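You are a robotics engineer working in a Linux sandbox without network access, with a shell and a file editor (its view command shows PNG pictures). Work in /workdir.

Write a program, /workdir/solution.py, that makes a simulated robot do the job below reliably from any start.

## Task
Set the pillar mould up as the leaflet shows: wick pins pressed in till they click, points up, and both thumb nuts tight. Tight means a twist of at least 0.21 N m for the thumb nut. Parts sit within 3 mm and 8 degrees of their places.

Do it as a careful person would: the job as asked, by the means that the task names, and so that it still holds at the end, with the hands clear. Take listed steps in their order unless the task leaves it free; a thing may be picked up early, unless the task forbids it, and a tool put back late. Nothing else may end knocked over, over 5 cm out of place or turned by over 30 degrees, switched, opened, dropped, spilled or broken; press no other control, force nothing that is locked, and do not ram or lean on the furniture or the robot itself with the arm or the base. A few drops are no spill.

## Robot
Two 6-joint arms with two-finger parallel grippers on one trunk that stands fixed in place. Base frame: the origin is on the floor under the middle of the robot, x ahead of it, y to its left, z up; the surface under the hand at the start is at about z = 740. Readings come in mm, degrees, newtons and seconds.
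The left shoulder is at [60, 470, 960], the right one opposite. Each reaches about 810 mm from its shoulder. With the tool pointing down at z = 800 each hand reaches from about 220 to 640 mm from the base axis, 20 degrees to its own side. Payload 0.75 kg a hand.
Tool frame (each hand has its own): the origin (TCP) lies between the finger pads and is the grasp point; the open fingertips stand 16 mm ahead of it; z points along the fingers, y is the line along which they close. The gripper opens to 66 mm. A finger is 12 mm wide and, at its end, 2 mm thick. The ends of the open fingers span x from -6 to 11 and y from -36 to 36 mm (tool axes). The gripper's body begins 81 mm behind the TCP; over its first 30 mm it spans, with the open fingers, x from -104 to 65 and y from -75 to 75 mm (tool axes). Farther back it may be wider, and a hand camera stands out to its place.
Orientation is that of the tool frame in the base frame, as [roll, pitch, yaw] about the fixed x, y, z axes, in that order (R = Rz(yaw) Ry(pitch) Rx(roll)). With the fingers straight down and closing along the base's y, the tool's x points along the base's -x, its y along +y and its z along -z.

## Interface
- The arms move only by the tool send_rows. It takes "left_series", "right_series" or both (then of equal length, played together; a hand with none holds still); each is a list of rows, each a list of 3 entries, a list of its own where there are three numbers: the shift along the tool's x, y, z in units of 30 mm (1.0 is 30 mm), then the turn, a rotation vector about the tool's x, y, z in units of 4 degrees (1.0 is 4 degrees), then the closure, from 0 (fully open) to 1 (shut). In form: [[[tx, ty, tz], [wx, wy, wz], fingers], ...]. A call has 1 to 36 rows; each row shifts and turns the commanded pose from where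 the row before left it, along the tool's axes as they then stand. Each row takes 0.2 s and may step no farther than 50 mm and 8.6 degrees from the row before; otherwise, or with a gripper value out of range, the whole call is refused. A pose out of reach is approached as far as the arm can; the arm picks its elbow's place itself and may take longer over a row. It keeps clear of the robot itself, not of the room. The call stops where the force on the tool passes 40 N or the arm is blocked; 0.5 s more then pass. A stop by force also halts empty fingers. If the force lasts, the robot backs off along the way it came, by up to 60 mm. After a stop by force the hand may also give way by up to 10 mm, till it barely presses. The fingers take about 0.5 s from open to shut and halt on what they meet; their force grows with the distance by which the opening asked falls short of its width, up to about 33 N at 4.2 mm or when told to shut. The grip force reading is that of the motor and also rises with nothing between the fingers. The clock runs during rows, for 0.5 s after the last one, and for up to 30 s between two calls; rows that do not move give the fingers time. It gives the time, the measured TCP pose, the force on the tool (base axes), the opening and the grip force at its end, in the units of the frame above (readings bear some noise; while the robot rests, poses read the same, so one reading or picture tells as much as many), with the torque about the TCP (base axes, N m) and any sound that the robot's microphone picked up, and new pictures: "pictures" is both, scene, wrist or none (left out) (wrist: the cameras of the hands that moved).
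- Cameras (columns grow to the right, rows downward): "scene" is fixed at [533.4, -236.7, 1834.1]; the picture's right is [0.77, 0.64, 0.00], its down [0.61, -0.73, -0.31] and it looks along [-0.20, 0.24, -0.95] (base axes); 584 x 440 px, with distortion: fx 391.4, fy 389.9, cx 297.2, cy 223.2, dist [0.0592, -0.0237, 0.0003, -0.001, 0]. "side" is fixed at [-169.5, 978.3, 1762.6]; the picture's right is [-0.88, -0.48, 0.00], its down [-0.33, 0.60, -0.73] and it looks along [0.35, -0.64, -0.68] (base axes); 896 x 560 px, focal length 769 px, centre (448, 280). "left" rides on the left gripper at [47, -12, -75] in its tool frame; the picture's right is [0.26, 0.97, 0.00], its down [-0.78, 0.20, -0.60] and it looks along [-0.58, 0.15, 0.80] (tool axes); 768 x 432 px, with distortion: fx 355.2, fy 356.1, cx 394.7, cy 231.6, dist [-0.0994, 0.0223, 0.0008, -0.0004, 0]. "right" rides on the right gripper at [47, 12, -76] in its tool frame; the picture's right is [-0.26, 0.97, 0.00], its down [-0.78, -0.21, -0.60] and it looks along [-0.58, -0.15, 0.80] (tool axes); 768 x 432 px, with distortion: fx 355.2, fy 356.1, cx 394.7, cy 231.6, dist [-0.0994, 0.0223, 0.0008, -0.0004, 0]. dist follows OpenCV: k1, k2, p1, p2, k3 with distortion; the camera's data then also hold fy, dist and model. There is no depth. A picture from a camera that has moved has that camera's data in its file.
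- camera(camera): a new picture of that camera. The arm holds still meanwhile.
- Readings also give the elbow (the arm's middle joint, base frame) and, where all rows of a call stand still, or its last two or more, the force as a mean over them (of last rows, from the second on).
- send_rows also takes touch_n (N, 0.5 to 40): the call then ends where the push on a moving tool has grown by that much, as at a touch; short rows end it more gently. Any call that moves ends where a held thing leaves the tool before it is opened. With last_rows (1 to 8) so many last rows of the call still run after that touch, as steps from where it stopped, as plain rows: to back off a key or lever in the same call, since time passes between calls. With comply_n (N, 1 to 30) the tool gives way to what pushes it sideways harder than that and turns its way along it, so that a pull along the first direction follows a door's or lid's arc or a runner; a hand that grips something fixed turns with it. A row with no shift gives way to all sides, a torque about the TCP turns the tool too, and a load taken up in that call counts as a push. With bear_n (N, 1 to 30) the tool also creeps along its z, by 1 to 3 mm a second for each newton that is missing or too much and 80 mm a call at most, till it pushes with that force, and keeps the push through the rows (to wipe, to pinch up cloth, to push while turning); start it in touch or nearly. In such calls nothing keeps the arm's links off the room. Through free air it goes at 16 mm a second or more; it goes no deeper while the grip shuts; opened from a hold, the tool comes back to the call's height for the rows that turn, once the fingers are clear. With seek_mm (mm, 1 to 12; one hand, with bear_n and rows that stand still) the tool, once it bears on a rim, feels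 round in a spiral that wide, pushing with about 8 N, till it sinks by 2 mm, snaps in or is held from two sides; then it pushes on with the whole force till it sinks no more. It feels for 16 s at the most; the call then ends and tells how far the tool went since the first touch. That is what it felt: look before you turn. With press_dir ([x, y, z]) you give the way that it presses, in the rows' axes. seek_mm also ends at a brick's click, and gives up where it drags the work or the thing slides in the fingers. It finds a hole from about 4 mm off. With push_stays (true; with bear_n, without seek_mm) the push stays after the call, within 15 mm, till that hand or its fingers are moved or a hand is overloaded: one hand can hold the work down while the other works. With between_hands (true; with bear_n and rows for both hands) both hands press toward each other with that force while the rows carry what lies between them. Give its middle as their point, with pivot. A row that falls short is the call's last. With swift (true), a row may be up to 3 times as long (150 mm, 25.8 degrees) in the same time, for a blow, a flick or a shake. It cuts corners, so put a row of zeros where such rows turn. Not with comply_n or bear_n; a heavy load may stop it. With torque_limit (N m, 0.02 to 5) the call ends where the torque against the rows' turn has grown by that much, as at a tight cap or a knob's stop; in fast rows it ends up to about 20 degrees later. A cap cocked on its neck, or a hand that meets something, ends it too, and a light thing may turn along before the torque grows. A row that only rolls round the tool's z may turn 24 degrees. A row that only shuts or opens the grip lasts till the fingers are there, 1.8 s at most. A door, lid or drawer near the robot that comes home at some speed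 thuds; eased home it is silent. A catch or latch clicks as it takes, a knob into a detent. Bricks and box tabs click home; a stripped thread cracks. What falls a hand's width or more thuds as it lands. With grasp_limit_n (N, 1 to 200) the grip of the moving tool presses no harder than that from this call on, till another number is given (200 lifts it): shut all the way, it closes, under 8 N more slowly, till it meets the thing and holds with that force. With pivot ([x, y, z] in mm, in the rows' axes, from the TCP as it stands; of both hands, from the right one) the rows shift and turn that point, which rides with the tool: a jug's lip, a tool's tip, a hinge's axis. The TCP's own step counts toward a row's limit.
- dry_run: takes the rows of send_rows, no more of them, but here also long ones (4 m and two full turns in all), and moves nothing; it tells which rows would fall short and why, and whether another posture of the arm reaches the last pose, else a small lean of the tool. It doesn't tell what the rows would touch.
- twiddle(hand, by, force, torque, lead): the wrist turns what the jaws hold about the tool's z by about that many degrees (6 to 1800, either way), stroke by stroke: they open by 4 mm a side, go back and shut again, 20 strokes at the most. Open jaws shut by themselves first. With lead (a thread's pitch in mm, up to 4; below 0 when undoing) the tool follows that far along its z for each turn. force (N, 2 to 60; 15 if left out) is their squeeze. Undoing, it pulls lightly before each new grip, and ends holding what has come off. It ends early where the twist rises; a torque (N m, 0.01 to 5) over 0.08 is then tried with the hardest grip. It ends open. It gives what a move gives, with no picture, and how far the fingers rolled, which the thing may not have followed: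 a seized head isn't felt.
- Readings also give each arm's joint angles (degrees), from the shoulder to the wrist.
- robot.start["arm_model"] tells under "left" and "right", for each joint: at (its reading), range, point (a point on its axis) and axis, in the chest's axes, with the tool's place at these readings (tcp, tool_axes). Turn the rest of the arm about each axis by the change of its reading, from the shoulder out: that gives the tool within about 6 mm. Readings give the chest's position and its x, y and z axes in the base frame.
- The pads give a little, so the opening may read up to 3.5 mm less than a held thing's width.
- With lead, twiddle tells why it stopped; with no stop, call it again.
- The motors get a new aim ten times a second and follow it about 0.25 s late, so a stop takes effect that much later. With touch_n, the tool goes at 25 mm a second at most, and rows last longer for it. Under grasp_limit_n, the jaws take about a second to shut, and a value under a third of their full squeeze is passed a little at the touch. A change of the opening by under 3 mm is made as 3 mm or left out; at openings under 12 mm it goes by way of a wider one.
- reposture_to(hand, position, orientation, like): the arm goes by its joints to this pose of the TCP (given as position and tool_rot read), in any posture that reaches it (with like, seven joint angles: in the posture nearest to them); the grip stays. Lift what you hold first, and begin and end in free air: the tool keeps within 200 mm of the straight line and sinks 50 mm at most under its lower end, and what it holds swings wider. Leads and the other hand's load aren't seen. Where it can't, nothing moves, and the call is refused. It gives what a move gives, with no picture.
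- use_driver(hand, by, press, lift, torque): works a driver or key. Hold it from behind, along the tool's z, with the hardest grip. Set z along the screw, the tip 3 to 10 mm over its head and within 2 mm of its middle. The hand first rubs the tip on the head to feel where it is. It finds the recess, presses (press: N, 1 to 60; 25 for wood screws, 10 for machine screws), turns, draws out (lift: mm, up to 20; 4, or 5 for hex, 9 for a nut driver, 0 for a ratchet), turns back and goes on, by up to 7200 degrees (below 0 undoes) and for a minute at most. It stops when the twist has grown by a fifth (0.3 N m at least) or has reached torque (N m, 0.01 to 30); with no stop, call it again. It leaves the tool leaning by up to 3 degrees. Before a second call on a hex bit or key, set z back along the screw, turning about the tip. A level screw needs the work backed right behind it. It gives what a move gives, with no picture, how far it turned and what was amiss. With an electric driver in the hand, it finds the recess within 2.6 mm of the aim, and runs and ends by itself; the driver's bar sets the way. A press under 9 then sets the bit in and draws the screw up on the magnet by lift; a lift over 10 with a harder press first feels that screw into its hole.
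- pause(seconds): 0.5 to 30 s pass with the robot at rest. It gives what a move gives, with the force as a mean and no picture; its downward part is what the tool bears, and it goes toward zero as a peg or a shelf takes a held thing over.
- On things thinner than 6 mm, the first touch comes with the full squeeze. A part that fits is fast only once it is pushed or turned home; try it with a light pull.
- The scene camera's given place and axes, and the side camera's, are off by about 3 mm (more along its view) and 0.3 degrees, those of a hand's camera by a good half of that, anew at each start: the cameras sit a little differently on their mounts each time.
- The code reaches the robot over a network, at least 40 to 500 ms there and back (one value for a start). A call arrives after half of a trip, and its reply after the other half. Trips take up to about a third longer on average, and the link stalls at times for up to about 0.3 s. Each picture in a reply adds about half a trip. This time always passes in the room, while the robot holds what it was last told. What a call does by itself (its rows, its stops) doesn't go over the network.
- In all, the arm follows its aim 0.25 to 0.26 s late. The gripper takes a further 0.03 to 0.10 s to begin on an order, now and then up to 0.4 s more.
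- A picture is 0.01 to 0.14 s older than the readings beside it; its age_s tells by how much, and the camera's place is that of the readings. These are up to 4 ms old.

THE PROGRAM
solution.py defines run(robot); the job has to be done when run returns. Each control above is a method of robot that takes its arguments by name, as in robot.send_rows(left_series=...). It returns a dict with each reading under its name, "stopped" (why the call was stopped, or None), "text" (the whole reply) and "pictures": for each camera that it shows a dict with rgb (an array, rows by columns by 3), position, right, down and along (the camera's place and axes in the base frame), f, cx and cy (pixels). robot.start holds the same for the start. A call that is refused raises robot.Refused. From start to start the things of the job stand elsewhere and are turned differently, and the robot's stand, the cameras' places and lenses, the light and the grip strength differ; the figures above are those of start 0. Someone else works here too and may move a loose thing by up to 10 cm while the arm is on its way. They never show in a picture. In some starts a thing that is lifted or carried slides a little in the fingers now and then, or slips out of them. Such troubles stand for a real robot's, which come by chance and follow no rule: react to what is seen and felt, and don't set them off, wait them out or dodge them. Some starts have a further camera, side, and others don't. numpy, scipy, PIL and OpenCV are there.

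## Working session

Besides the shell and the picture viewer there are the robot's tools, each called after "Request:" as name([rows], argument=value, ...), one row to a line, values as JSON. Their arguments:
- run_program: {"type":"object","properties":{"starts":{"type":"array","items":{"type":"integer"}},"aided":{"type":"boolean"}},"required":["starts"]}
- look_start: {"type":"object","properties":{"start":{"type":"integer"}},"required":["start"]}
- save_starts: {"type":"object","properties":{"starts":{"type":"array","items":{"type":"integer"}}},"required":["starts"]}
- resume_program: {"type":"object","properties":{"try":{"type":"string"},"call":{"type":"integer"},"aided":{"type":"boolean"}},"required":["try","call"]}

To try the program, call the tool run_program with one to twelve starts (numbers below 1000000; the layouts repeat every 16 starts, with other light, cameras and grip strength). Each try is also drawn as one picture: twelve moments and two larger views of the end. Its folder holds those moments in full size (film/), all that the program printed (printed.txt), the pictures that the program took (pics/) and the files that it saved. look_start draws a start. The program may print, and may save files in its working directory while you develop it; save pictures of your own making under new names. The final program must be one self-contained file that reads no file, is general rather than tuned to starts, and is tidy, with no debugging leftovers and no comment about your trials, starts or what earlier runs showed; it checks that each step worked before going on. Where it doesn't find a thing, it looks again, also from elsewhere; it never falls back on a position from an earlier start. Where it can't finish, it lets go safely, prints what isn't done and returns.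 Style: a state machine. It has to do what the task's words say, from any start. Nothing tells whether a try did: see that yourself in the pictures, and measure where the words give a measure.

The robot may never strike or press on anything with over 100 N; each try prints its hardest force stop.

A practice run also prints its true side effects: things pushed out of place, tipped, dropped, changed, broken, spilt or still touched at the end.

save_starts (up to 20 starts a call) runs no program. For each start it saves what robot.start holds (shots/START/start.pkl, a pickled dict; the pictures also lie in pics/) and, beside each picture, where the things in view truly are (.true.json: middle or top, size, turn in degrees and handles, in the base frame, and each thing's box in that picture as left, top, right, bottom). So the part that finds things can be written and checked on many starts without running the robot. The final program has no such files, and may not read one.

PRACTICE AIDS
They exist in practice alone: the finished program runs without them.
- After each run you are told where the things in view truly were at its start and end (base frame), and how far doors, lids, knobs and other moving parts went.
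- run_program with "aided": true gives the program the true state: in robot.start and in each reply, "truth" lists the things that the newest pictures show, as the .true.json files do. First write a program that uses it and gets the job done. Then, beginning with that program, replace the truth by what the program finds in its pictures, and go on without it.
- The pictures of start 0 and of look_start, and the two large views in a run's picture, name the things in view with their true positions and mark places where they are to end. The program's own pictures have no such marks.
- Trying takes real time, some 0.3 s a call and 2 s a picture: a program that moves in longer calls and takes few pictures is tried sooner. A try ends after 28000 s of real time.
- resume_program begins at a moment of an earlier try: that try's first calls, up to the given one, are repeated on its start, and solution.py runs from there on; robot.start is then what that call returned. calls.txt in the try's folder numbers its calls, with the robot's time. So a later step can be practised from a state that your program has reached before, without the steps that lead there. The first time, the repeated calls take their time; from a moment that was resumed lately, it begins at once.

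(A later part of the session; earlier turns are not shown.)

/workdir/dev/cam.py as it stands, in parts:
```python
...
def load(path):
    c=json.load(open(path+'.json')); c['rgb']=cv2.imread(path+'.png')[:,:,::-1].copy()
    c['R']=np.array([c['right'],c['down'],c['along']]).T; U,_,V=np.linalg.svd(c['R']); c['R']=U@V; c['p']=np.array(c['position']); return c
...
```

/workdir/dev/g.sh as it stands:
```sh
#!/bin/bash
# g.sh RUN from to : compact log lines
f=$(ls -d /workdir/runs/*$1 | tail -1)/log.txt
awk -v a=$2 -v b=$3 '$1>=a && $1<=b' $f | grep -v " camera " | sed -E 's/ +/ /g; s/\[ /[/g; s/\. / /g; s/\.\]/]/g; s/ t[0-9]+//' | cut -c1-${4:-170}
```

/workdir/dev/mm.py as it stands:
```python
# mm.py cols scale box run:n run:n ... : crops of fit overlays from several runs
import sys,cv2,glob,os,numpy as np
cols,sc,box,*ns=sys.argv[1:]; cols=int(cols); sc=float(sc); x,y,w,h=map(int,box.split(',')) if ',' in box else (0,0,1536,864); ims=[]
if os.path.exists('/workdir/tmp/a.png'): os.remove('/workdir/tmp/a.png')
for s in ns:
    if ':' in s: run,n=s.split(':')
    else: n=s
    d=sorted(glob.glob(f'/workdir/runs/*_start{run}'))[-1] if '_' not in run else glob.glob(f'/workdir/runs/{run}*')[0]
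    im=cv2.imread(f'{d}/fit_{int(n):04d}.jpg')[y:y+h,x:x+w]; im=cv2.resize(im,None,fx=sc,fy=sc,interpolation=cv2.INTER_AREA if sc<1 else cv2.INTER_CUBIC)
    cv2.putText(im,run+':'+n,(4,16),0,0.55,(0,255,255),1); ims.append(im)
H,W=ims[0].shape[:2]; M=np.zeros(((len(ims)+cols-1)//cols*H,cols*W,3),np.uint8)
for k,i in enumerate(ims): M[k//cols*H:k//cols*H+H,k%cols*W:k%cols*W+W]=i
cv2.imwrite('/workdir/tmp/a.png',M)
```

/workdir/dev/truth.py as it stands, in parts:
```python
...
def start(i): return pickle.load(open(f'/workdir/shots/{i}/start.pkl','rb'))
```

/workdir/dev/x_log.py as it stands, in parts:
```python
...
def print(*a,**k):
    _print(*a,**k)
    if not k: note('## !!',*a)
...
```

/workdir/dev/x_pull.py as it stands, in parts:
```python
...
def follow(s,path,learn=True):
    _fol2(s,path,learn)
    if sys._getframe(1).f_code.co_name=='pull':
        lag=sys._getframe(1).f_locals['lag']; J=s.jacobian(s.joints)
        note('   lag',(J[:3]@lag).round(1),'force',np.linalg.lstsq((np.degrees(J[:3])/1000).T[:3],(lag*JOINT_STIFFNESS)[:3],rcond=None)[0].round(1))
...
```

```bash
cd /workdir; bash dev/g.sh 038_start128 55 76 220; bash dev/g.sh 038_start112 166 178 220
```

```text
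55 fit square tube 0.79 106 d [-0.8 -0.4 -0 -0.1 0.2 0.9]
55 fit square tube 0.90 120 d [-1.2 0.6 1.5 0.1 0.2 0.7]
55 fit round tube 0.36 45 d [-0.3 -2.6 0.6 -0.1 0 0.1]
55 fit round tube 0.33 41 d [1.4 0.7 -0.1 0 0 -0.2]
55 fit round tube 0.34 43 d [-0.9 -2.5 0.1 -0 0 0.1]
55 fit hexagonal tube 0.42 54 d [-1.5 -2.9 -0.1 -0 -0 -0.5]
55 fit hexagonal tube 0.41 53 d [-1.2 -2.9 0.5 -0 -0 -1.4]
55 fit hexagonal tube 0.25 33 d [-2.9 -1 0 -0 0 0.1]
55 ## search [[220.0, -543.0], [761.0, 546.0]] [('leafl', 660, 66, -91), ('base', 378, 118, 172), ('parts', 384, -252, -112), ('pin b', 508, 332, 87), ('squar', 426, 452, 61), ('round', 297, 497, 8), ('hexag', 293, 300, 
55 ## choose PULL [122 105 240] from [377.6 118.29 171.78] to [373.33 -18.23 223.74]
56 grip<pull<<genexpr> l [262.7 421.5 1000.4] F [8 -2 4] T -0.04 w 66.0 0 
57 travel<travel<pull l [284.2 196 943.3] F [-8 7 -0] T -0.11 w 66.0 0 
58 travel<travel<pull l [257.2 131.5 916.8] F [-8 9 -0] T -0.07 w 66.0 0 
59 fit base 0.94 182 d [0.1 0.8 -1.1 0.1 0 0.1]
60 grip<pull<<genexpr> l [257.5 131 917 ] F [-5 8 1] T -0.12 w 25.9 0 
61 glide<pull<<genexpr> l [257.7 128.8 883.5] F [1 -2 6] T -0.17 w 25.9 0 
62 nudge<settle<pull l [258 128.8 880.2] F [1 -1 5] T -0.13 w 25.9 0 
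63 grip<pull<<genexpr> l [257.5 129.2 879.8] F [-1 3 7] T 0.02 w 7.2 30 
64 pull<<genexpr><pull l [257.3 130.2 880 ] F [-4 3 -12] T 0.14 w 7.2 30 
64 lag [0 0 0] force [0 0 0]
65 pull<<genexpr><pull l [257.5 130.1 880.3] F [1 -2 -11] T 0.03 w 7.2 30 
65 lag [0.3 -0.8 1.8] force [1.2 -1.8 0.2]
66 pull<<genexpr><pull l [256.6 94.1 880.8] F [-14 13 -3] T 0.03 w 7.2 30 
66 lag [0.3 -1.5 3.6] force [1.8 -3 0.7]
67 pull<<genexpr><pull l [263.7 61.6 881.2] F [-12 12 -4] T 0.04 w 7.2 31 
67 lag [4.4 -0.8 5.4] force [2.7 -1.6 1.8]
68 pull<<genexpr><pull l [271.9 27.9 880.2] F [-10 14 -5] T 0.05 w 7.2 31 
68 lag [6.2 -1.4 7 ] force [4.5 -5.1 1 ]
69 pull<<genexpr><pull l [279.9 -4.5 880.1] F [-9 18 -6] T 0.07 w 7.2 30 
69 lag [4.5 -2.2 9.5] force [3.2 -3.7 2.3]
70 pull<<genexpr><pull l [282.3 -38.4 880.2] F [-6 22 -7] T 0.1 w 7.2 31 
70 lag [-0.8 -4.5 12.2] force [-0.3 -2 3.8]
71 pull<<genexpr><pull l [284.3 -75.3 880.2] F [-8 25 -8] T 0.03 w 7.2 30 
71 lag [-5.4 -7 14.9] force [-1.4 -2.4 4.2]
72 pull<<genexpr><pull l [277.7 -108.3 893.7] F [-1 2 -0] T -0.05 w 0.0 24 stopped in row 5 (left hand): the held thing left the tool; the commanded pose is now the measured one
72 ## !! pull: the left arm was stopped
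73 press<back_off<recover l [277.3 -108.7 893.9] F [-3 5 -2] T 0.05 w 0.0 24 
74 grip<back_off<recover l [277.2 -108.9 894.2] F [-2 1 0] T 0.01 w 19.9 0 
75 glide<back_off<recover l [276.4 -108.8 952.1] F [-10 22 -5] T 0.03 w 19.9 0 
76 travel<travel<inspect l [302.6 35.7 956 ] F [9 -16 0] T -0.06 w 19.9 0 
166 nudge<settle<pull l [273.7 -63.9 880.1] F [-0 1 4] T -0.06 w 25.9 0 
167 nudge<settle<pull l [273.5 -63.1 879.6] F [-2 8 -0] T 0.07 w 25.9 0 
168 grip<pull<<genexpr> l [272.8 -63.4 879.6] F [-1 4 2] T 0.0 w 7.4 21 
169 pull<<genexpr><pull l [271.7 -63.2 880.4] F [0 2 -11] T 0.03 w 7.4 21 
169 lag [0 0 0] force [0 0 0]
170 pull<<genexpr><pull l [271.6 -63 880.8] F [-3 9 -13] T 0.06 w 7.4 22 
170 lag [0.6 -0.4 1.3] force [-0.3 0.3 0.5]
171 pull<<genexpr><pull l [301.7 -65.3 880.7] F [-8 12 -3] T 0.05 w 7.4 22 
171 lag [1.2 -0.9 2.4] force [-1.1 2.6 1.2]
172 pull<<genexpr><pull l [340.6 -60.5 881 ] F [-9 12 -5] T 0.0 w 7.4 22 
172 lag [5.4 2.4 3.4] force [-0.1 4.4 1.9]
173 pull<<genexpr><pull l [375.6 -55.7 879.5] F [-12 18 -4] T -0.04 w 7.4 22 
173 lag [6.2 3.4 3.8] force [-0.7 4.8 2.1]
174 pull<<genexpr><pull l [411.4 -54 879.1] F [-16 23 -2] T -0.08 w 7.4 22 
174 lag [6.6 2.3 5.2] force [5.4 -5 -0.1]
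175 pull<<genexpr><pull l [445.2 -55.9 878.6] F [-19 26 -4] T -0.11 w 7.4 22 
175 lag [6.1 1.2 6.6] force [4.2 -4.1 0.3]
176 pull<<genexpr><pull l [456.7 -52.9 886.1] F [-8 12 -10] T -0.03 w 7.4 21 
176 lag [6.2 2.3 7.9] force [-13 19 5.7]
177 pull<<genexpr><pull l [451.9 -57.3 879 ] F [4 -7 5] T 0.13 w 7.4 21 
177 lag [2.5 1.1 3 ] force [-16.7 22.3 5.7]
178 press<pull<<genexpr> l [452 -57.4 879.1] F [-4 6 -2] T -0.09 w 7.4 21 
```

```bash
cd /workdir; grep -c OK tmp/m1.txt tmp/m2.txt; grep -B1 '!!' tmp/m1.txt | head -3; cat dev/mock.py; cat dev/rm.py; cat src/10_models.py
```

```text
tmp/m1.txt:47
tmp/m2.txt:48
134 159s v5 v5 Lsqu0>500,400 Lrou10>600,460 P-122/15/240 Lpin0 Lpin0 Lpin10 Lsqu0 P122/0/240 Rhex0 
   !!choose: no way to go on was found 
   !!choose: no way to go on was found P122/-75/60 
# offline run of the whole job with ideal skills: tests the planning only
from lib import *
import sol
class R:
    start=pickle.load(open('/workdir/shots/0/start.pkl','rb'))
    class Refused(Exception): pass
def follow(s,path,learn=True):
    for j in path:
        if np.any((j<JOINT_RANGE[:,0])|(j>JOINT_RANGE[:,1])): raise Trouble('range %s %s'%(sys._getframe(2).f_code.co_name,j.round()))
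    s.joints=np.array(path[-1]); s.aim=s.joints.copy()
def grip(s,o): s.load=None; s.opening=o or 20
Arm.follow=follow; Arm.grip=grip; Arm.press=lambda s,*a:None; Arm.look=lambda s:None; Arm.holds=lambda s,w:setattr(s,'opening',w) or True
def roll(s,a,*x,**k): s.joints=s.joints+np.r_[np.zeros(5),s.mirror*a]; s.twist=0.5; return False
Arm.roll=roll; Arm.settle=lambda s,g,*a,**k:follow(s,[s.solve(g)]); Arm.line_up=lambda *a:None; Arm.touch_down=lambda s,g,h:follow(s,[s.solve(g)]) or True
Hands.sight=lambda *a,**k:None; Hands.check_hold=lambda *a,**k:None; Hands.click=lambda *a:True; Room.refine=lambda *a:None; Hands.probe=lambda s,a,d:a.settle(d@inv(a.hold)) or 5
def sight(s,view,arm,th,**k):
    if 'pivot' in k: th.place=th.place@k['pivot']@pose(np.r_[rng.normal(0,3,2),0],rot_z(rng.normal(0,4)))@inv(k['pivot'])
    return True
Room.sight=sight
def survey(s):
    fill(s.room,[(n,x+rng.normal(0,2),y+rng.normal(0,2),z,a+rng.normal(0,1)) for n,x,y,z,a in LAYOUTS[N]]); s.base=s.room.of(BASE)[0]; s.room.bounds[0]=(EDGES[N],-550); s.room.bounds[1,1]=max(550,s.room.bounds[1,1])
    for a in s.hands.arms: a.offsets=rng.normal(0,1,6)*OFFSET_SPREAD*0.7; a.joints=a.solve(rest_pose(a)); out.append('v%d'%len(list(s.hands.viewpoints(a,s.base.position+(0,0,30)))))
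    return State.CHOOSE
Job.survey=survey; Job.recover=lambda s:State.CHOOSE if s.troubles<5 else State.FINISH; MOVER=True
ch=Job.choose
def choose(s):
    s.choices_left=min(s.choices_left,32)
    loose=[t for t in s.room.of(*TUBES.values()) if not t.carrier]
    if MOVER and loose and rng.uniform()<0.12:
        t=loose[rng.integers(len(loose))]; F=FloorMap(s.room,[o for o in s.room.things if not o.carrier and o is not t])
        for _ in range(20):
            p=pose(rng.uniform(40,100)*heading(rng.uniform(0,360)))@t.place@pose(rotation=rot_z(rng.uniform(-30,30)))
            if F(p[:2,3])>40 and min(norm((p[:3,3]-a.shoulder)[:2]) for a in s.hands.arms)<740: t.put(p); out.append('mv'); break
    r=ch(s)
    if r is State.PULL: out.append('P%d/%d/%d'%s.next_pull)
    if r is State.PICK: out.append(s.move.arm.side[0].upper()+s.move.thing.model.name.replace('wick ','').replace('bridge ','').replace('thumb ','')[:3]+'%d'%round(np.degrees(np.arccos(-s.move.take[2,2])))+('' if s.site else '>%d,%d'%tuple(s.spot[:2,3])))
    if r is State.TIGHTEN: out.append('T')
    return r
Job.choose=choose; sol.print=lambda *a:out.append('\n   !!'+' '.join(a)[:90] if 'is set up' not in a[0] else 'OK')
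if __name__=='__main__':
  for n in map(int,sys.argv[1:]):
    N=n%16; rng=np.random.default_rng(n); out=[]; t0=time.time(); J=Job(R); J.run(); print(n,'%ds'%(time.time()-t0),*out,np.r_[J.base.position[:2],yaw_of(J.base.place)].round(),flush=True)
# rm.py pkl... : ideal-skill run from a saved state with a fallen part
from mock import *
import mock
mock.MOVER=False
for f in sys.argv[1:]:
    f=sorted(glob.glob('../runs/%s/hunt_*.pkl'%f))[-1] if '.pkl' not in f else f
    d=load_drop(f); H,Rm,A,th=restore(d); t0=time.time(); mock.out=out=[]; mock.rng=np.random.default_rng(0)
    p=Hunt(Rm,A,d['views'],th).find(d['near'])
    if p is None: print(f,'not found'); continue
    th.lay(p); th.last_seen=d['near']; J=Job(R); J.hands,J.room,J.base=H,Rm,Rm.base
    for a in H.arms: a.joints=a.solve(rest_pose(a))
    for st in J.steps:
        for s in st: s.done=any(t.model is s.part and t.carrier is Rm.base and abs(t.seat[0,3]-s.seat[0,3])<5 for t in Rm.inventory)
    Job.survey=lambda s:State.CHOOSE; Room.check_point=lambda *a:True
    J.run(); print(f[8:],th.model.name,apply(p,th.model.centre).round(),round(lean_of(p)),'%ds'%(time.time()-t0),' '.join(out).replace('\n   !!choose: no way to go on was found','NW')[:300],flush=True)


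# ---------------------------------------------------------------- the things and the gripper

TABLE = 740.0
DARK, WHITE, STEEL, THIN = (-0.33, -0.33, -0.33), (0.1, 0.2, 0.7), "steel", "thin"
RED, BLUE, WOOD, YELLOW = (0.7, -0.35, -0.35), (-0.6, 0.0, 0.4), (0.8, 0.0, -1.0), (0.25, 0.25, -1.0)


def fingers(opening):
    """The two finger ends and their mounts, in the tool frame."""
    end = np.vstack([box((-1.8, 8.1), (0, 1.9), [15.7]), box((-19.9, 17.8), (5, 26.2), [-35.3])])
    mount = np.vstack([box((-20, 18), (5, 27), [-35]), box((-26, 27), (6, 33), [-47]), box((-30, 33), (6.5, 33), [-62])])
    return [Shape((corners + (0, opening / 2, 0)) * (1, side, 1), DARK) for corners in (end, mount) for side in (-1, 1)]


PLATE_TOP, SEAT_TOP, SHOULDER, POST_TOP = 18.0, 30.0, 103.5, 139.0
SEAT_X = {"square": -72.0, "round": 0.0, "hexagonal": 72.0}
POST_X = (-122.0, 122.0)
SECTION = {"square": (4, 45.0), "round": (48, 0.0), "hexagonal": (6, 30.0)}
SEAT_RADIUS = {"square": 18.9, "round": 21.9, "hexagonal": 20.9}


def section(kind, levels, x=0.0):
    """A prism with a tube's cross-section; the levels give the distance from its axis to its walls."""
    sides, phase = SECTION[kind]
    return prism([(radius / np.cos(np.pi / sides), z) for radius, z in levels], sides=sides, phase=phase, x=x)


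PLATE = Shape(box((-145, 145), (-44.9, 44.9), (0, 16.8)), DARK, (16.7, 20))
SEATS = {kind: Shape(section(kind, [(radius, 18.6), (radius, 27.2), (radius - 3, 30.4)], SEAT_X[kind]), RED)
         for kind, radius in SEAT_RADIUS.items()}
BORES = {kind: Shape(ring(2.2, 27.4, 24, x=x), (-0.7, 0, 0)) for kind, x in SEAT_X.items()}
PILLARS = [Shape(prism([(8.9, PLATE_TOP), (8.9, SHOULDER)], x=x), None, (50, 200)) for x in POST_X]
STUDS = [Shape(prism([(4, SHOULDER), (4, 137.8), (3, POST_TOP)], x=x), None, (118, 200)) for x in POST_X]
GRIPPER = [Shape(box((-104, 65), (-75, 75), (-200, -81))), Shape(box((-35, 70), (-68, 68), (-81, -60)))]
TRUNK = [Shape(box((-200, 158), (-600, 600), (0, 888)))] + [Shape(box((-50, 170), (y - 110, y + 110), (0, 980))) for y in (-470, 470)]


class Model:
    """A kind of thing: the solids that it fills and the outlines that it is known by.

    It looks the same after a turn by period. Seen whole, at least the share plainness of its outline shows.
    """

    def __init__(self, name, solids, marks, period=360.0, plainness=0.75):
        self.name, self.solids, self.marks, self.period, self.plainness = name, solids, marks, period, plainness
        points = np.vstack([np.linspace(a, b, int(norm(b - a) / 6) + 2)
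                            for solid in solids for a, b in solid.corners[solid.edges]])
        self.cloud = points[np.unique((points / 3).round(), axis=0, return_index=True)[1]]
        self.radius = np.linalg.norm(points, axis=1).max()
        self.height = points[:, 2].max()
        self.centre = self.height / 2 * Z_AXIS


class Part(Model):
    """A kind of part that goes onto the base.

    It is held at the height grip, across width, by a tool that leans by up to tilt, and comes free of its holder
    at lift. At entry above its site it meets its guide, which forgives leeway. Before that it hovers, at least by
    headway higher, and so high that the hand's camera sees past it for the length shade.
    After a fall, its axis may lean by about any of leans.
    """

    def __init__(self, name, solids, faces, period, grip, width, tilt, lift, entry, leeway, headway=18.0, shade=0.0, leans=(0, 90)):
        super().__init__(name, solids, faces + solids[:1], period, 0.55)
        self.grip, self.width, self.tilt, self.lift = grip, width, tilt, lift
        self.entry, self.leeway, self.headway, self.shade, self.leans = entry, leeway, headway, shade, leans

    def rest(self, lean):
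        """Its pose when it lies on the x-y plane with this lean, and its centre over the origin."""
        place = pose(rotation=rot_y(lean)) @ pose(-self.centre)
        return raised(place, -apply(place, self.cloud)[:, 2].min()) if lean else np.eye(4)

    def hover(self, tilt):
        return self.entry + max(self.headway, self.shade / np.tan(np.radians(max(tilt, 0) + 18.5)))


BASE = Model("base", [PLATE, *SEATS.values(), *PILLARS, *STUDS], [*SEATS.values(), *BORES.values(), PLATE, *PILLARS, *STUDS])
TUBES = {kind: Part(kind + " tube", [Shape(section(kind, [(radius + 2.5, 0), (radius + 2.5, 85)]))],
                    [Shape(section(kind, [(radius + 0.45, z)])[::order], DARK) for z, order in ((85, 1), (0, -1))],
                    period=max(360 / SECTION[kind][0], 15), grip=78, width=2 * radius + 5, tilt=0, lift=20, entry=12, leeway=3, headway=111)
         for kind, radius in SEAT_RADIUS.items()}
PIN = Part("wick pin", [Shape(prism([(2, 0), (2, 104), (0.6, 110)], sides=16))], [],
           period=15, grip=64, width=4, tilt=15, lift=38, entry=12, leeway=2, shade=35)
PIN_ENDS = [Shape(PIN.solids[0].corners, None, heights) for heights in ((-1, 40), (76, 111))]
BAR = Part("bridge bar", [Shape(box((-138, 138), (-11, 11), (0, 10)), None, (0, 0))],
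           [Shape([(-138, -11, 10), (138, -11, 10), (138, 11, 10), (-138, 11, 10)], BLUE)]
           + [Shape(ring(2.75, 10, x=x)) for x in SEAT_X.values()] + [Shape(ring(4.6, 10, x=x)) for x in POST_X],
           period=180, grip=12, width=22, tilt=10, lift=25, entry=35.5, leeway=1.3, headway=24, leans=(0,))
WASHER = Part("washer", [Shape(prism([(11.1, 0), (11.1, 4)]))], [Shape(ring(4.45, 4))],
              period=15, grip=14, width=22, tilt=40, lift=20, entry=25.5, leeway=1.3, shade=15, leans=(0, 28))
NUT = Part("thumb nut", [Shape(prism([(14.65, 5), (14.65, 16)]), YELLOW), Shape(prism([(8, 0), (8, 5)], sides=12))],
           [Shape(ring(4.2, 16)), Shape(ring(4.2, 0)[::-1])],
           period=15, grip=16, width=29, tilt=40, lift=22, entry=14.5, leeway=1.1, shade=19, leans=(0, 28, 90, 180))
NUT_START, NUT_HOME = 124.5, 117.5
PIN_X, PIN_DROP = (-50.0, 0.0, 50.0), 14.0
BRICK = Shape(box((-79.8, 79.8), (-24.7, 24.7), (0, 34)), WOOD)
HOLES = [Shape(prism([(5, 32), (5, 34)], sides=12, x=x)) for x in PIN_X]
BLOCK = Model("pin block", [BRICK], [BRICK] + [Shape(ring(4, 34, x=x), DARK) for x in PIN_X], 180)
PLANK = Shape(box((-110, 110), (-75, 75), (0, 12)), WOOD)
PEG_X = {WASHER: (-81.0, -27.0), NUT: (27.0, 81.0)}
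BOARD = Model("parts board", [PLANK] + [Shape(box((x - 8, x + 8), (15, 72), (12, 26))) for x in (-95, 95)]
              + [Shape(prism([(6, 12), (6, 22)], sides=8, x=x, y=-40)) for xs in PEG_X.values() for x in xs], [PLANK])
PAGE = Shape(np.vstack([box((-210, 210), (-99, -98), [6]), box((-210, 210), (47, 48), [265])]), WHITE)
LEAFLET = Model("leaflet", [Shape(np.vstack([box((-210, 210), (-100, 97), [0]), PAGE.corners]))], [PAGE])
STOCK = {BLOCK: [(PIN, (x, 0, 8)) for x in PIN_X],
         BOARD: [(BAR, (0, 45, 26))] + [(part, (x, -40, 22)) for part, xs in PEG_X.items() for x in xs]}
```

```bash
cd /workdir; grep -l "slipped out" runs/*/log.txt | tr '\n' ' ' | sed 's/runs\///g; s/\/log.txt//g'; echo; bash dev/g.sh 037_start125 487 545 150 | grep -E "##|hold"; bash dev/g.sh 037_start125 631 642 250
```

```text
029_start29 031_start49 032_start0 032_start10 032_start11 032_start14 032_start2 032_start3 032_start5 032_start7 032_start8 032_start9 035_start101 035_start103 035_start104 035_start105 035_start106 035_start107 035_start109 035_start110 035_start111 035_start96 035_start98 035_start99 037_start112 037_start114 037_start115 037_start120 037_start121 037_start122 037_start123 037_start125 037_start126 037_start127 037_start128 037_start137 
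487 ## hunt washer [532 -239 752] lean 1 [([531.0, -241.0, 754.0], -12.0, 180)]
487 ## search [[288.0, -407.0], [892.0, 579.0]] [('leafl', 757, 114, -101), ('base', 396, -19, 80), ('parts', 522, -274, -77), ('pin b', 472, 352, 80)
487 ## choose PICK right washer tilt 30 122.0
507 hold washer 0.99 85 slid [0.1 -0.3 0.1] [0 -0.2 -0 ]
524 ## probe washer tilt 30 [0.09 0.2 -3.27]
527 hold washer 0.99 87 slid [-0.1 -0.1 0.3] [0 -0.4 -0 ]
533 ## probe washer tilt 30 [-2.43 0.18 -1.92]
536 hold washer 0.94 81 slid [-0.1 0.1 -0.2] [-0 9.1 0 ]
631 glide<fit<fit r [418.8 99.9 912.4] F [-1 -0 -8] T -0.07 w 20.5 28 
631 ## fit False
632 travel<travel<set_down r [324.6 100.2 855 ] F [2 2 5] T -0.06 w 20.1 28 
633 travel<travel<set_down r [322.3 98.4 793 ] F [1 3 5] T -0.05 w 20.1 28 
634 hold washer 0.98 79 slid [0.1 0.1 -0.4] [-0 7.8 0 ]
635 glide<touch_down<set_down r [322.8 99.7 778.3] F [-1 -0 2] T -0.22 w 20.1 28 
636 nudge<line_up<touch_down r [318.6 103.1 775.9] F [-0 1 3] T -0.22 w 20.1 27 
637 nudge<line_up<touch_down r [319.2 106.1 779 ] F [-1 -0 3] T -0.22 w 20.1 28 right hand out of reach, approached as far as the arm can: row 2 (row 2: the arm can't take that pose from this posture; short by 3.0 mm and 2.0 degrees)
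637 ## !! set_down: the right arm was stopped
638 press<back_off<recover r [313.4 106.3 776.4] F [4 4 -1] T 0.1 w 20.1 28 
639 glide<back_off<recover r [309.3 105.3 773.7] F [4 4 -2] T -0.06 w 20.1 28 right hand out of reach, approached as far as the arm can: row 1 (row 1: the arm can't take that pose from this posture; short by 7.0 mm and 2.0 degrees)
639 ## !! recover: the right arm was stopped
640 press<back_off<recover r [304.2 103.3 769.3] F [4 7 -2] T -0.04 w 20.1 28 right hand out of reach, approached as far as the arm can: row 2 (row 2: joint 6 at its end (1 is at the shoulder); short by 7.0 mm and 2.0 degrees)
640 ## !! recover: the right arm was stopped
641 press<back_off<recover r [303.6 103.4 769.3] F [3 4 -2] T -0.03 w 20.1 27 right hand out of reach, approached as far as the arm can: row 1 (row 1: joint 6 at its end (1 is at the shoulder); short by 6.0 mm and 2.0 degrees)
641 ## !! recover: the right arm was stopped
642 press<back_off<recover r [301.9 102.9 768.2] F [5 9 -2] T -0.01 w 20.1 27 right hand out of reach, approached as far as the arm can: row 1 (row 1: joint 6 at its end (1 is at the shoulder); short by 6.0 mm and 2.0 degrees)
642 ## !! recover: the right arm was stopped
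```

```bash
cd /workdir; python3 - <<'E'
import pickle,numpy as np
np.set_printoptions(suppress=True,precision=1,linewidth=200)
F=pickle.load(open('runs/037_start125/follow.pkl','rb'))
for r in F[-5:]: print(r[0],r[2],'j0',r[4],'sag',r[6],'goal',r[8][-1],'aim',r[9],'j',r[10])
S=pickle.load(open('shots/0/start.pkl','rb'))
m=S['arm_model']['right']
print([ (j['range']) for j in (m['joints'] if 'joints' in m else m)])
E
bash dev/g.sh 037_start125 507 631 150 | grep -E "##|hold|refine"; cd dev; python3 mm.py 5 0.8 560,250,420,420 037_start125:507 527 536 634
```

```text
631 glide j0 [ 56.   47.7  54.2   8.9  42.2 -15.9] sag [ 0.2  0.9 -0.8 -0.5  0.9  0.2] goal [ 56.   46.7  52.4   8.4  45.  -15.3] aim [ 55.8  44.5  52.9   8.7  44.4 -15.4] j [ 56.1  46.8  52.6   8.2  44.5 -14.9]
632 travel j0 [ 56.1  46.8  52.6   8.2  44.5 -14.9] sag [ 0.2  1.  -0.6 -0.6  0.6  0.4] goal [ 66.7  40.6  76.9 -11.6  25.5  14.1] aim [ 66.7  40.9  77.8 -11.2  24.6  13.9] j [ 66.7  40.4  76.8 -11.5  25.5  13.7]
633 travel j0 [ 66.7  40.4  76.8 -11.5  25.5  13.7] sag [ 0.1  0.8 -0.7 -0.5  0.7  0. ] goal [ 66.7  46.2  78.8 -14.8  18.1  17.7] aim [ 66.8  46.7  79.9 -14.5  17.2  17.8] j [ 66.7  46.6  78.4 -15.1  18.1  18.2]
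635 glide j0 [ 66.7  46.6  78.4 -15.1  18.1  18.2] sag [ 0.1  1.2 -1.1 -0.7  0.7  0.5] goal [ 67.   48.4  84.5 -94.5   6.1  97.5] aim [ 67.1  48.6  86.  -93.9   5.2  97.1] j [ 66.9  47.7  84.1 -62.4   6.   65.4]
636 nudge j0 [ 66.9  47.7  84.1 -62.4   6.   65.4] sag [ -0.    0.4  -1.5  31.4   0.6 -31.6] goal [ 66.9  48.1  84.5 -91.8   5.   94.7] aim [  67.    49.    86.4 -123.3    4.1  126.5] j [ 67.   48.1  84.4 -76.1   4.   78.9]
507 hold washer 0.99 85 slid [0.1 -0.3 0.1] [0 -0.2 -0 ]
524 ## probe washer tilt 30 [0.09 0.2 -3.27]
527 hold washer 0.99 87 slid [-0.1 -0.1 0.3] [0 -0.4 -0 ]
533 ## probe washer tilt 30 [-2.43 0.18 -1.92]
536 hold washer 0.94 81 slid [-0.1 0.1 -0.2] [-0 9.1 0 ]
547 ## probe washer tilt 39 [-0.63 -0.4 -2.91]
550 hold washer 0.89 76 slid [-0.1 -0.1 0.2] [-0 -0.3 0 ]
560 ## probe washer tilt 39 [-3.6 -0.18 -0.38]
564 hold washer 0.88 74 slid [-0.1 -0 0.1] [-0 0.1 0 ]
571 ## probe washer tilt 39 [0.1 2.08 -0.2 ]
574 hold washer 0.89 75 slid [-0 -0 0.1] [-0 -0.1 0 ]
579 ## probe washer tilt 39 [0.73 -0.8 -0.54]
582 hold washer 0.90 76 slid [-0 -0 0.1] [0 -0.4 -0 ]
587 ## probe washer tilt 39 [-1.74 -1.9 -0.64]
590 hold washer 0.93 78 slid [0 -0 -0] [0 -0 -0]
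603 ## probe washer tilt 39 [-0.03 0.46 -0.47]
606 hold washer 0.90 76 slid [0 -0 0] [0 -0.2 -0 ]
630 ## probe washer tilt 37 [-2.5 0.31 -1.38]
631 ## fit FalseTraceback (most recent call last):
  File "<stdin>", line 7, in <module>
TypeError: string indices must be integers, not 'str'
```

View /workdir/tmp/a.png

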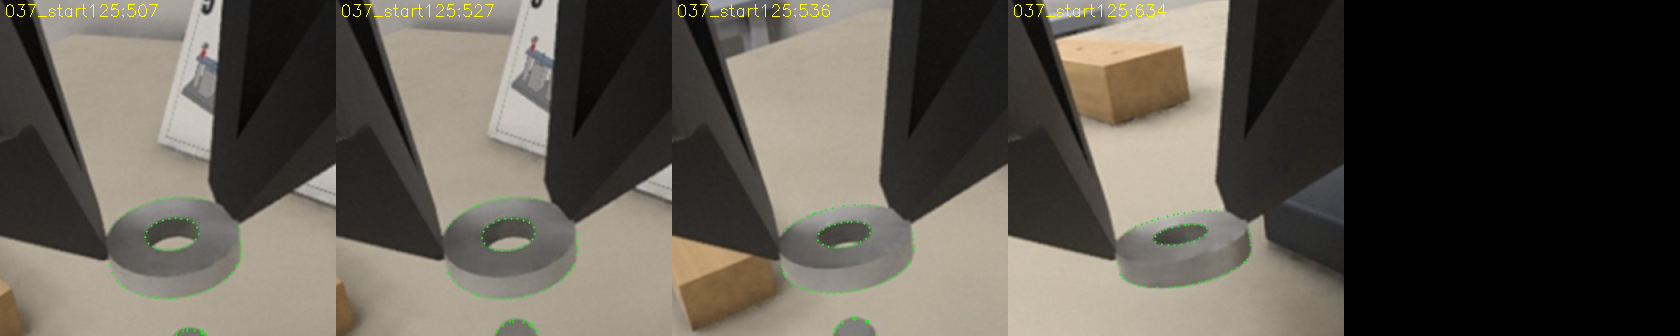

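```bash
cd /workdir; python3 - <<'E'
import pickle,numpy as np,glob
np.set_printoptions(suppress=True,precision=1,linewidth=200)
for f in sorted(glob.glob('runs/03[1457]*/follow.pkl')):
    F=pickle.load(open(f,'rb'))
    sag=np.abs([r[6] for r in F]).max(0); J=np.array([r[10] for r in F]); A=np.array([r[9] for r in F])
    if sag.max()>2.3 or J[:,4].min()<11: print(f[5:-11],'sag',sag,'minj5',J[:,4].min().round(1),F[J[:,4].argmin()][:3],'min elbow aim',A[:,2].min().round(1))
S=pickle.load(open('shots/0/start.pkl','rb'))
print(str(S['arm_model']['right'])[:900])
E
grep -c "out of reach" runs/03[1457]*/log.txt | grep -v ":0"
```

```text
031_start50 sag [2.4 2.4 3.3 4.8 1.5 4.2] minj5 16.1 (498, 'right', 'glide') min elbow aim 37.2
031_start51 sag [2.5 1.6 1.3 3.1 1.2 2.9] minj5 20.5 (340, 'right', 'nudge') min elbow aim 41.2
031_start52 sag [2.  2.3 1.6 3.8 1.  3.3] minj5 12.0 (445, 'right', 'glide') min elbow aim 40.9
031_start53 sag [2.3 2.3 2.9 1.6 1.6 3.6] minj5 17.4 (334, 'left', 'glide') min elbow aim 42.4
031_start55 sag [2.  2.5 2.2 1.2 1.3 2. ] minj5 21.8 (158, 'right', 'nudge') min elbow aim 38.4
031_start59 sag [1.6 1.8 1.4 2.  1.  2.4] minj5 20.1 (294, 'right', 'pull') min elbow aim 30.8
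031_start60 sag [2.5 1.4 1.9 1.7 1.7 4.4] minj5 23.4 (185, 'right', 'pull') min elbow aim 40.7
031_start61 sag [2.1 2.2 2.  1.4 1.5 2.7] minj5 18.4 (64, 'left', 'pull') min elbow aim 41.3
031_start63 sag [2.  2.5 2.4 1.1 1.2 2.2] minj5 36.1 (282, 'left', 'swing') min elbow aim 33.3
034_start65 sag [2.4 2.4 2.4 1.8 1.5 3.6] minj5 19.6 (112, 'left', 'pull') min elbow aim 38.0
034_start67 sag [1.8 2.9 3.8 1.8 2.6 3. ] minj5 19.6 (407, 'right', 'nudge') min elbow aim 38.2
034_start68 sag [2.3 2.3 1.9 3.1 1.2 2.6] minj5 14.5 (280, 'left', 'nudge') min elbow aim 41.1
034_start69 sag [2.3 2.1 1.9 2.2 1.2 3.7] minj5 22.3 (543, 'right', 'glide') min elbow aim 38.0
034_start70 sag [2.2 1.3 1.5 1.6 1.1 2.3] minj5 24.1 (326, 'right', 'pull') min elbow aim 41.0
034_start71 sag [2.5 1.8 2.  1.9 1.1 2.5] minj5 26.2 (489, 'right', 'nudge') min elbow aim 39.4
034_start73 sag [1.8 1.5 1.3 2.5 1.2 2.5] minj5 37.6 (277, 'right', 'pull') min elbow aim 38.8
034_start74 sag [1.9 2.5 1.8 1.5 1.1 3.2] minj5 21.0 (465, 'right', 'nudge') min elbow aim 40.1
034_start76 sag [2.4 2.1 2.6 2.8 1.2 2.6] minj5 17.9 (114, 'left', 'swing') min elbow aim 42.1
034_start77 sag [1.7 1.7 1.7 1.4 1.1 2.5] minj5 24.9 (73, 'right', 'pull') min elbow aim 40.5
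034_start78 sag [2.  1.3 1.7 1.8 1.1 3. ] minj5 34.4 (455, 'left', 'swing') min elbow aim 40.0
035_start101 sag [2.8 2.2 3.5 1.4 2.  2.9] minj5 34.1 (102, 'left', 'pull') min elbow aim 39.7
035_start103 sag [2.1 2.1 2.3 1.2 1.  2.3] minj5 42.4 (78, 'left', 'swing') min elbow aim 45.0
035_start109 sag [1.8 2.6 1.  1.9 0.8 2. ] minj5 18.2 (64, 'left', 'pull') min elbow aim 43.9
035_start111 sag [2.2 1.8 3.  1.3 2.1 2.2] minj5 36.2 (273, 'left', 'nudge') min elbow aim 36.5
035_start98 sag [1.6 1.4 2.8 1.4 1.3 1.3] minj5 34.2 (614, 'right', 'swing') min elbow aim 37.9
035_start99 sag [2.4 1.9 1.5 1.6 1.1 2.1] minj5 22.6 (730, 'right', 'swing') min elbow aim 35.5
037_start112 sag [1.9 2.5 3.3 2.6 1.9 2. ] minj5 11.9 (598, 'right', 'nudge') min elbow aim 39.4
037_start114 sag [1.8 1.6 1.5 2.4 1.4 2.6] minj5 14.3 (622, 'right', 'nudge') min elbow aim 42.6
037_start120 sag [2.5 2.1 1.9 1.4 1.6 2.5] minj5 35.3 (753, 'right', 'glide') min elbow aim 42.1
037_start125 sag [ 1.8  2.5  2.9 31.4  1.8 31.6] minj5 4.0 (636, 'right', 'nudge') min elbow aim 36.6
037_start126 sag [3.3 2.2 2.5 1.7 1.4 3.6] minj5 36.6 (286, 'left', 'nudge') min elbow aim 41.0
{'at': [55.91, 35.5, 0.0, 56.32, -0.08, 88.95, 55.78], 'range': [[-175.0, 175.0], [-104.0, 70.0], [0.0, 0.0], [2.0, 178.0], [-175.0, 175.0], [-105.0, 126.0], [-175.0, 175.0]], 'point': [[60.0, -470.0, -48.1], [60.0, -470.0, 0.0], [60.0, -470.0, 0.0], [184.8, -285.6, 209.7], [296.8, -120.0, 203.3], [352.8, -37.2, 200.1], [352.2, -38.5, 95.4]], 'axis': [[0.0, 0.0, 1.0], [-0.8282, 0.5604, 0.0], [0.0, 0.0, 0.0], [-0.8282, 0.5604, 0.0], [0.5602, 0.8278, -0.0317], [-0.8282, 0.5604, -0.0014], [-0.0064, -0.0119, -0.9999]], 'slides': [False, False, False, False, False, False, False], 'tcp': [351.6, -39.6, 0.4], 'tool_axes': [[-1.0, -0.0015, 0.0056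], [-0.0015, 0.9999, -0.0119], [-0.0056, -0.0119, -0.9999]]}
runs/035_start103/log.txt:10
runs/035_start106/log.txt:1
runs/035_start109/log.txt:9
runs/037_start125/log.txt:10
```

```bash
cd /workdir; for r in 035_start103 035_start106 035_start109; do grep -m3 -B1 "out of reach" runs/$r/log.txt | sed -E 's/ +/ /g; s/approached as far as the arm can//' | cut -c1-250; done; grep -h "stopped" runs/03[0-8]*/log.txt | grep -v '##' | sed -E 's/.*(stopped.*)/\1/; s/[0-9.]+/N/g' | cut -c1-150 | sort | uniq -c
```

```text
250 travel<travel<pick l t515 [270. 143.6 857.3] F [-4. 12. 4.] T 0.24 w 65.9 0 
251 travel<travel<pick l t516 [271.3 142.1 854.4] F [-3. 12. 4.] T 0.2 w 65.9 0 left hand out of reach, : row 1 (row 1: the arm would meet the robot's body; short by 14.0 mm and 1.0 degrees)
--
259 travel<travel<pick l t536 [269.8 140.2 857.2] F [-3. 12. 3.] T 0.25 w 65.9 0 
260 travel<travel<pick l t537 [270.4 139.5 855.4] F [-5. 13. 4.] T 0.24 w 65.9 0 left hand out of reach, : row 1 (row 1: the arm would meet the robot's body; short by 10.0 mm and 0.0 degrees)
--
268 travel<travel<pick l t558 [293.6 102.3 881.8] F [ 1. -4. 5.] T 0.1 w 65.9 0 
269 travel<travel<pick l t559 [292.1 108.9 854.9] F [-1. -4. 6.] T 0.1 w 65.9 0 left hand out of reach, : row 1 (row 1: the arm would meet the robot's body; short by 9.0 mm and 0.0 degrees)
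282 travel<travel<hover l t611 [421.1 347.3 854.1] F [ 11. -0. -10.] T 0.21 w 2.7 29 
283 travel<travel<hover l t616 [156.3 385.3 874.2] F [13. -1. -2.] T -0.03 w 2.7 29 left hand out of reach, : row 24 (row 24: the arm would meet the robot's body; short by 7.0 mm and 4.0 degrees)
172 glide<pick<pick l t299 [419.4 197.2 808.8] F [ 1. -1. -7.] T -0.2 w 2.8 33 
173 travel<travel<hover l t304 [461.5 288. 950.1] F [-25. 5. -2.] T 0.21 w 2.8 33 left hand out of reach, : row 20 (row 20: joint 5 at its end (1 is at the shoulder); short by 4.0 mm and 2.0 degrees)
--
178 ## choose SET_DOWN
179 travel<travel<hover l t318 [464.6 289.3 956.4] F [-25. 5. -2.] T 0.2 w 2.8 32 left hand out of reach, : row 22 (row 22: joint 5 at its end (1 is at the shoulder); short by 9.0 mm and 4.0 degrees)
--
184 ## choose SET_DOWN
185 travel<travel<hover l t332 [464. 284.7 955.7] F [-25. 5. -3.] T 0.25 w 2.8 33 left hand out of reach, : row 22 (row 22: joint 5 at its end (1 is at the shoulder); short by 12.0 mm and 5.0 degrees)
      1 stopped in row N (left hand): the force on the tool passed its limit at N N (the readings are from after the stop); the commanded pose is now the meas
      4 stopped in row N (left hand): the held thing left the tool; the commanded pose is now the measured one
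     16 stopped in row N (left hand): the torque grew by the amount asked; the commanded pose is now the measured one
      3 stopped in row N (right hand): the force on the tool passed its limit at N N (the readings are from after the stop); the commanded pose is now the mea
      3 stopped in row N (right hand): the held thing left the tool; the commanded pose is now the measured one
     34 stopped in row N (right hand): the torque grew by the amount asked; the commanded pose is now the measured one
```

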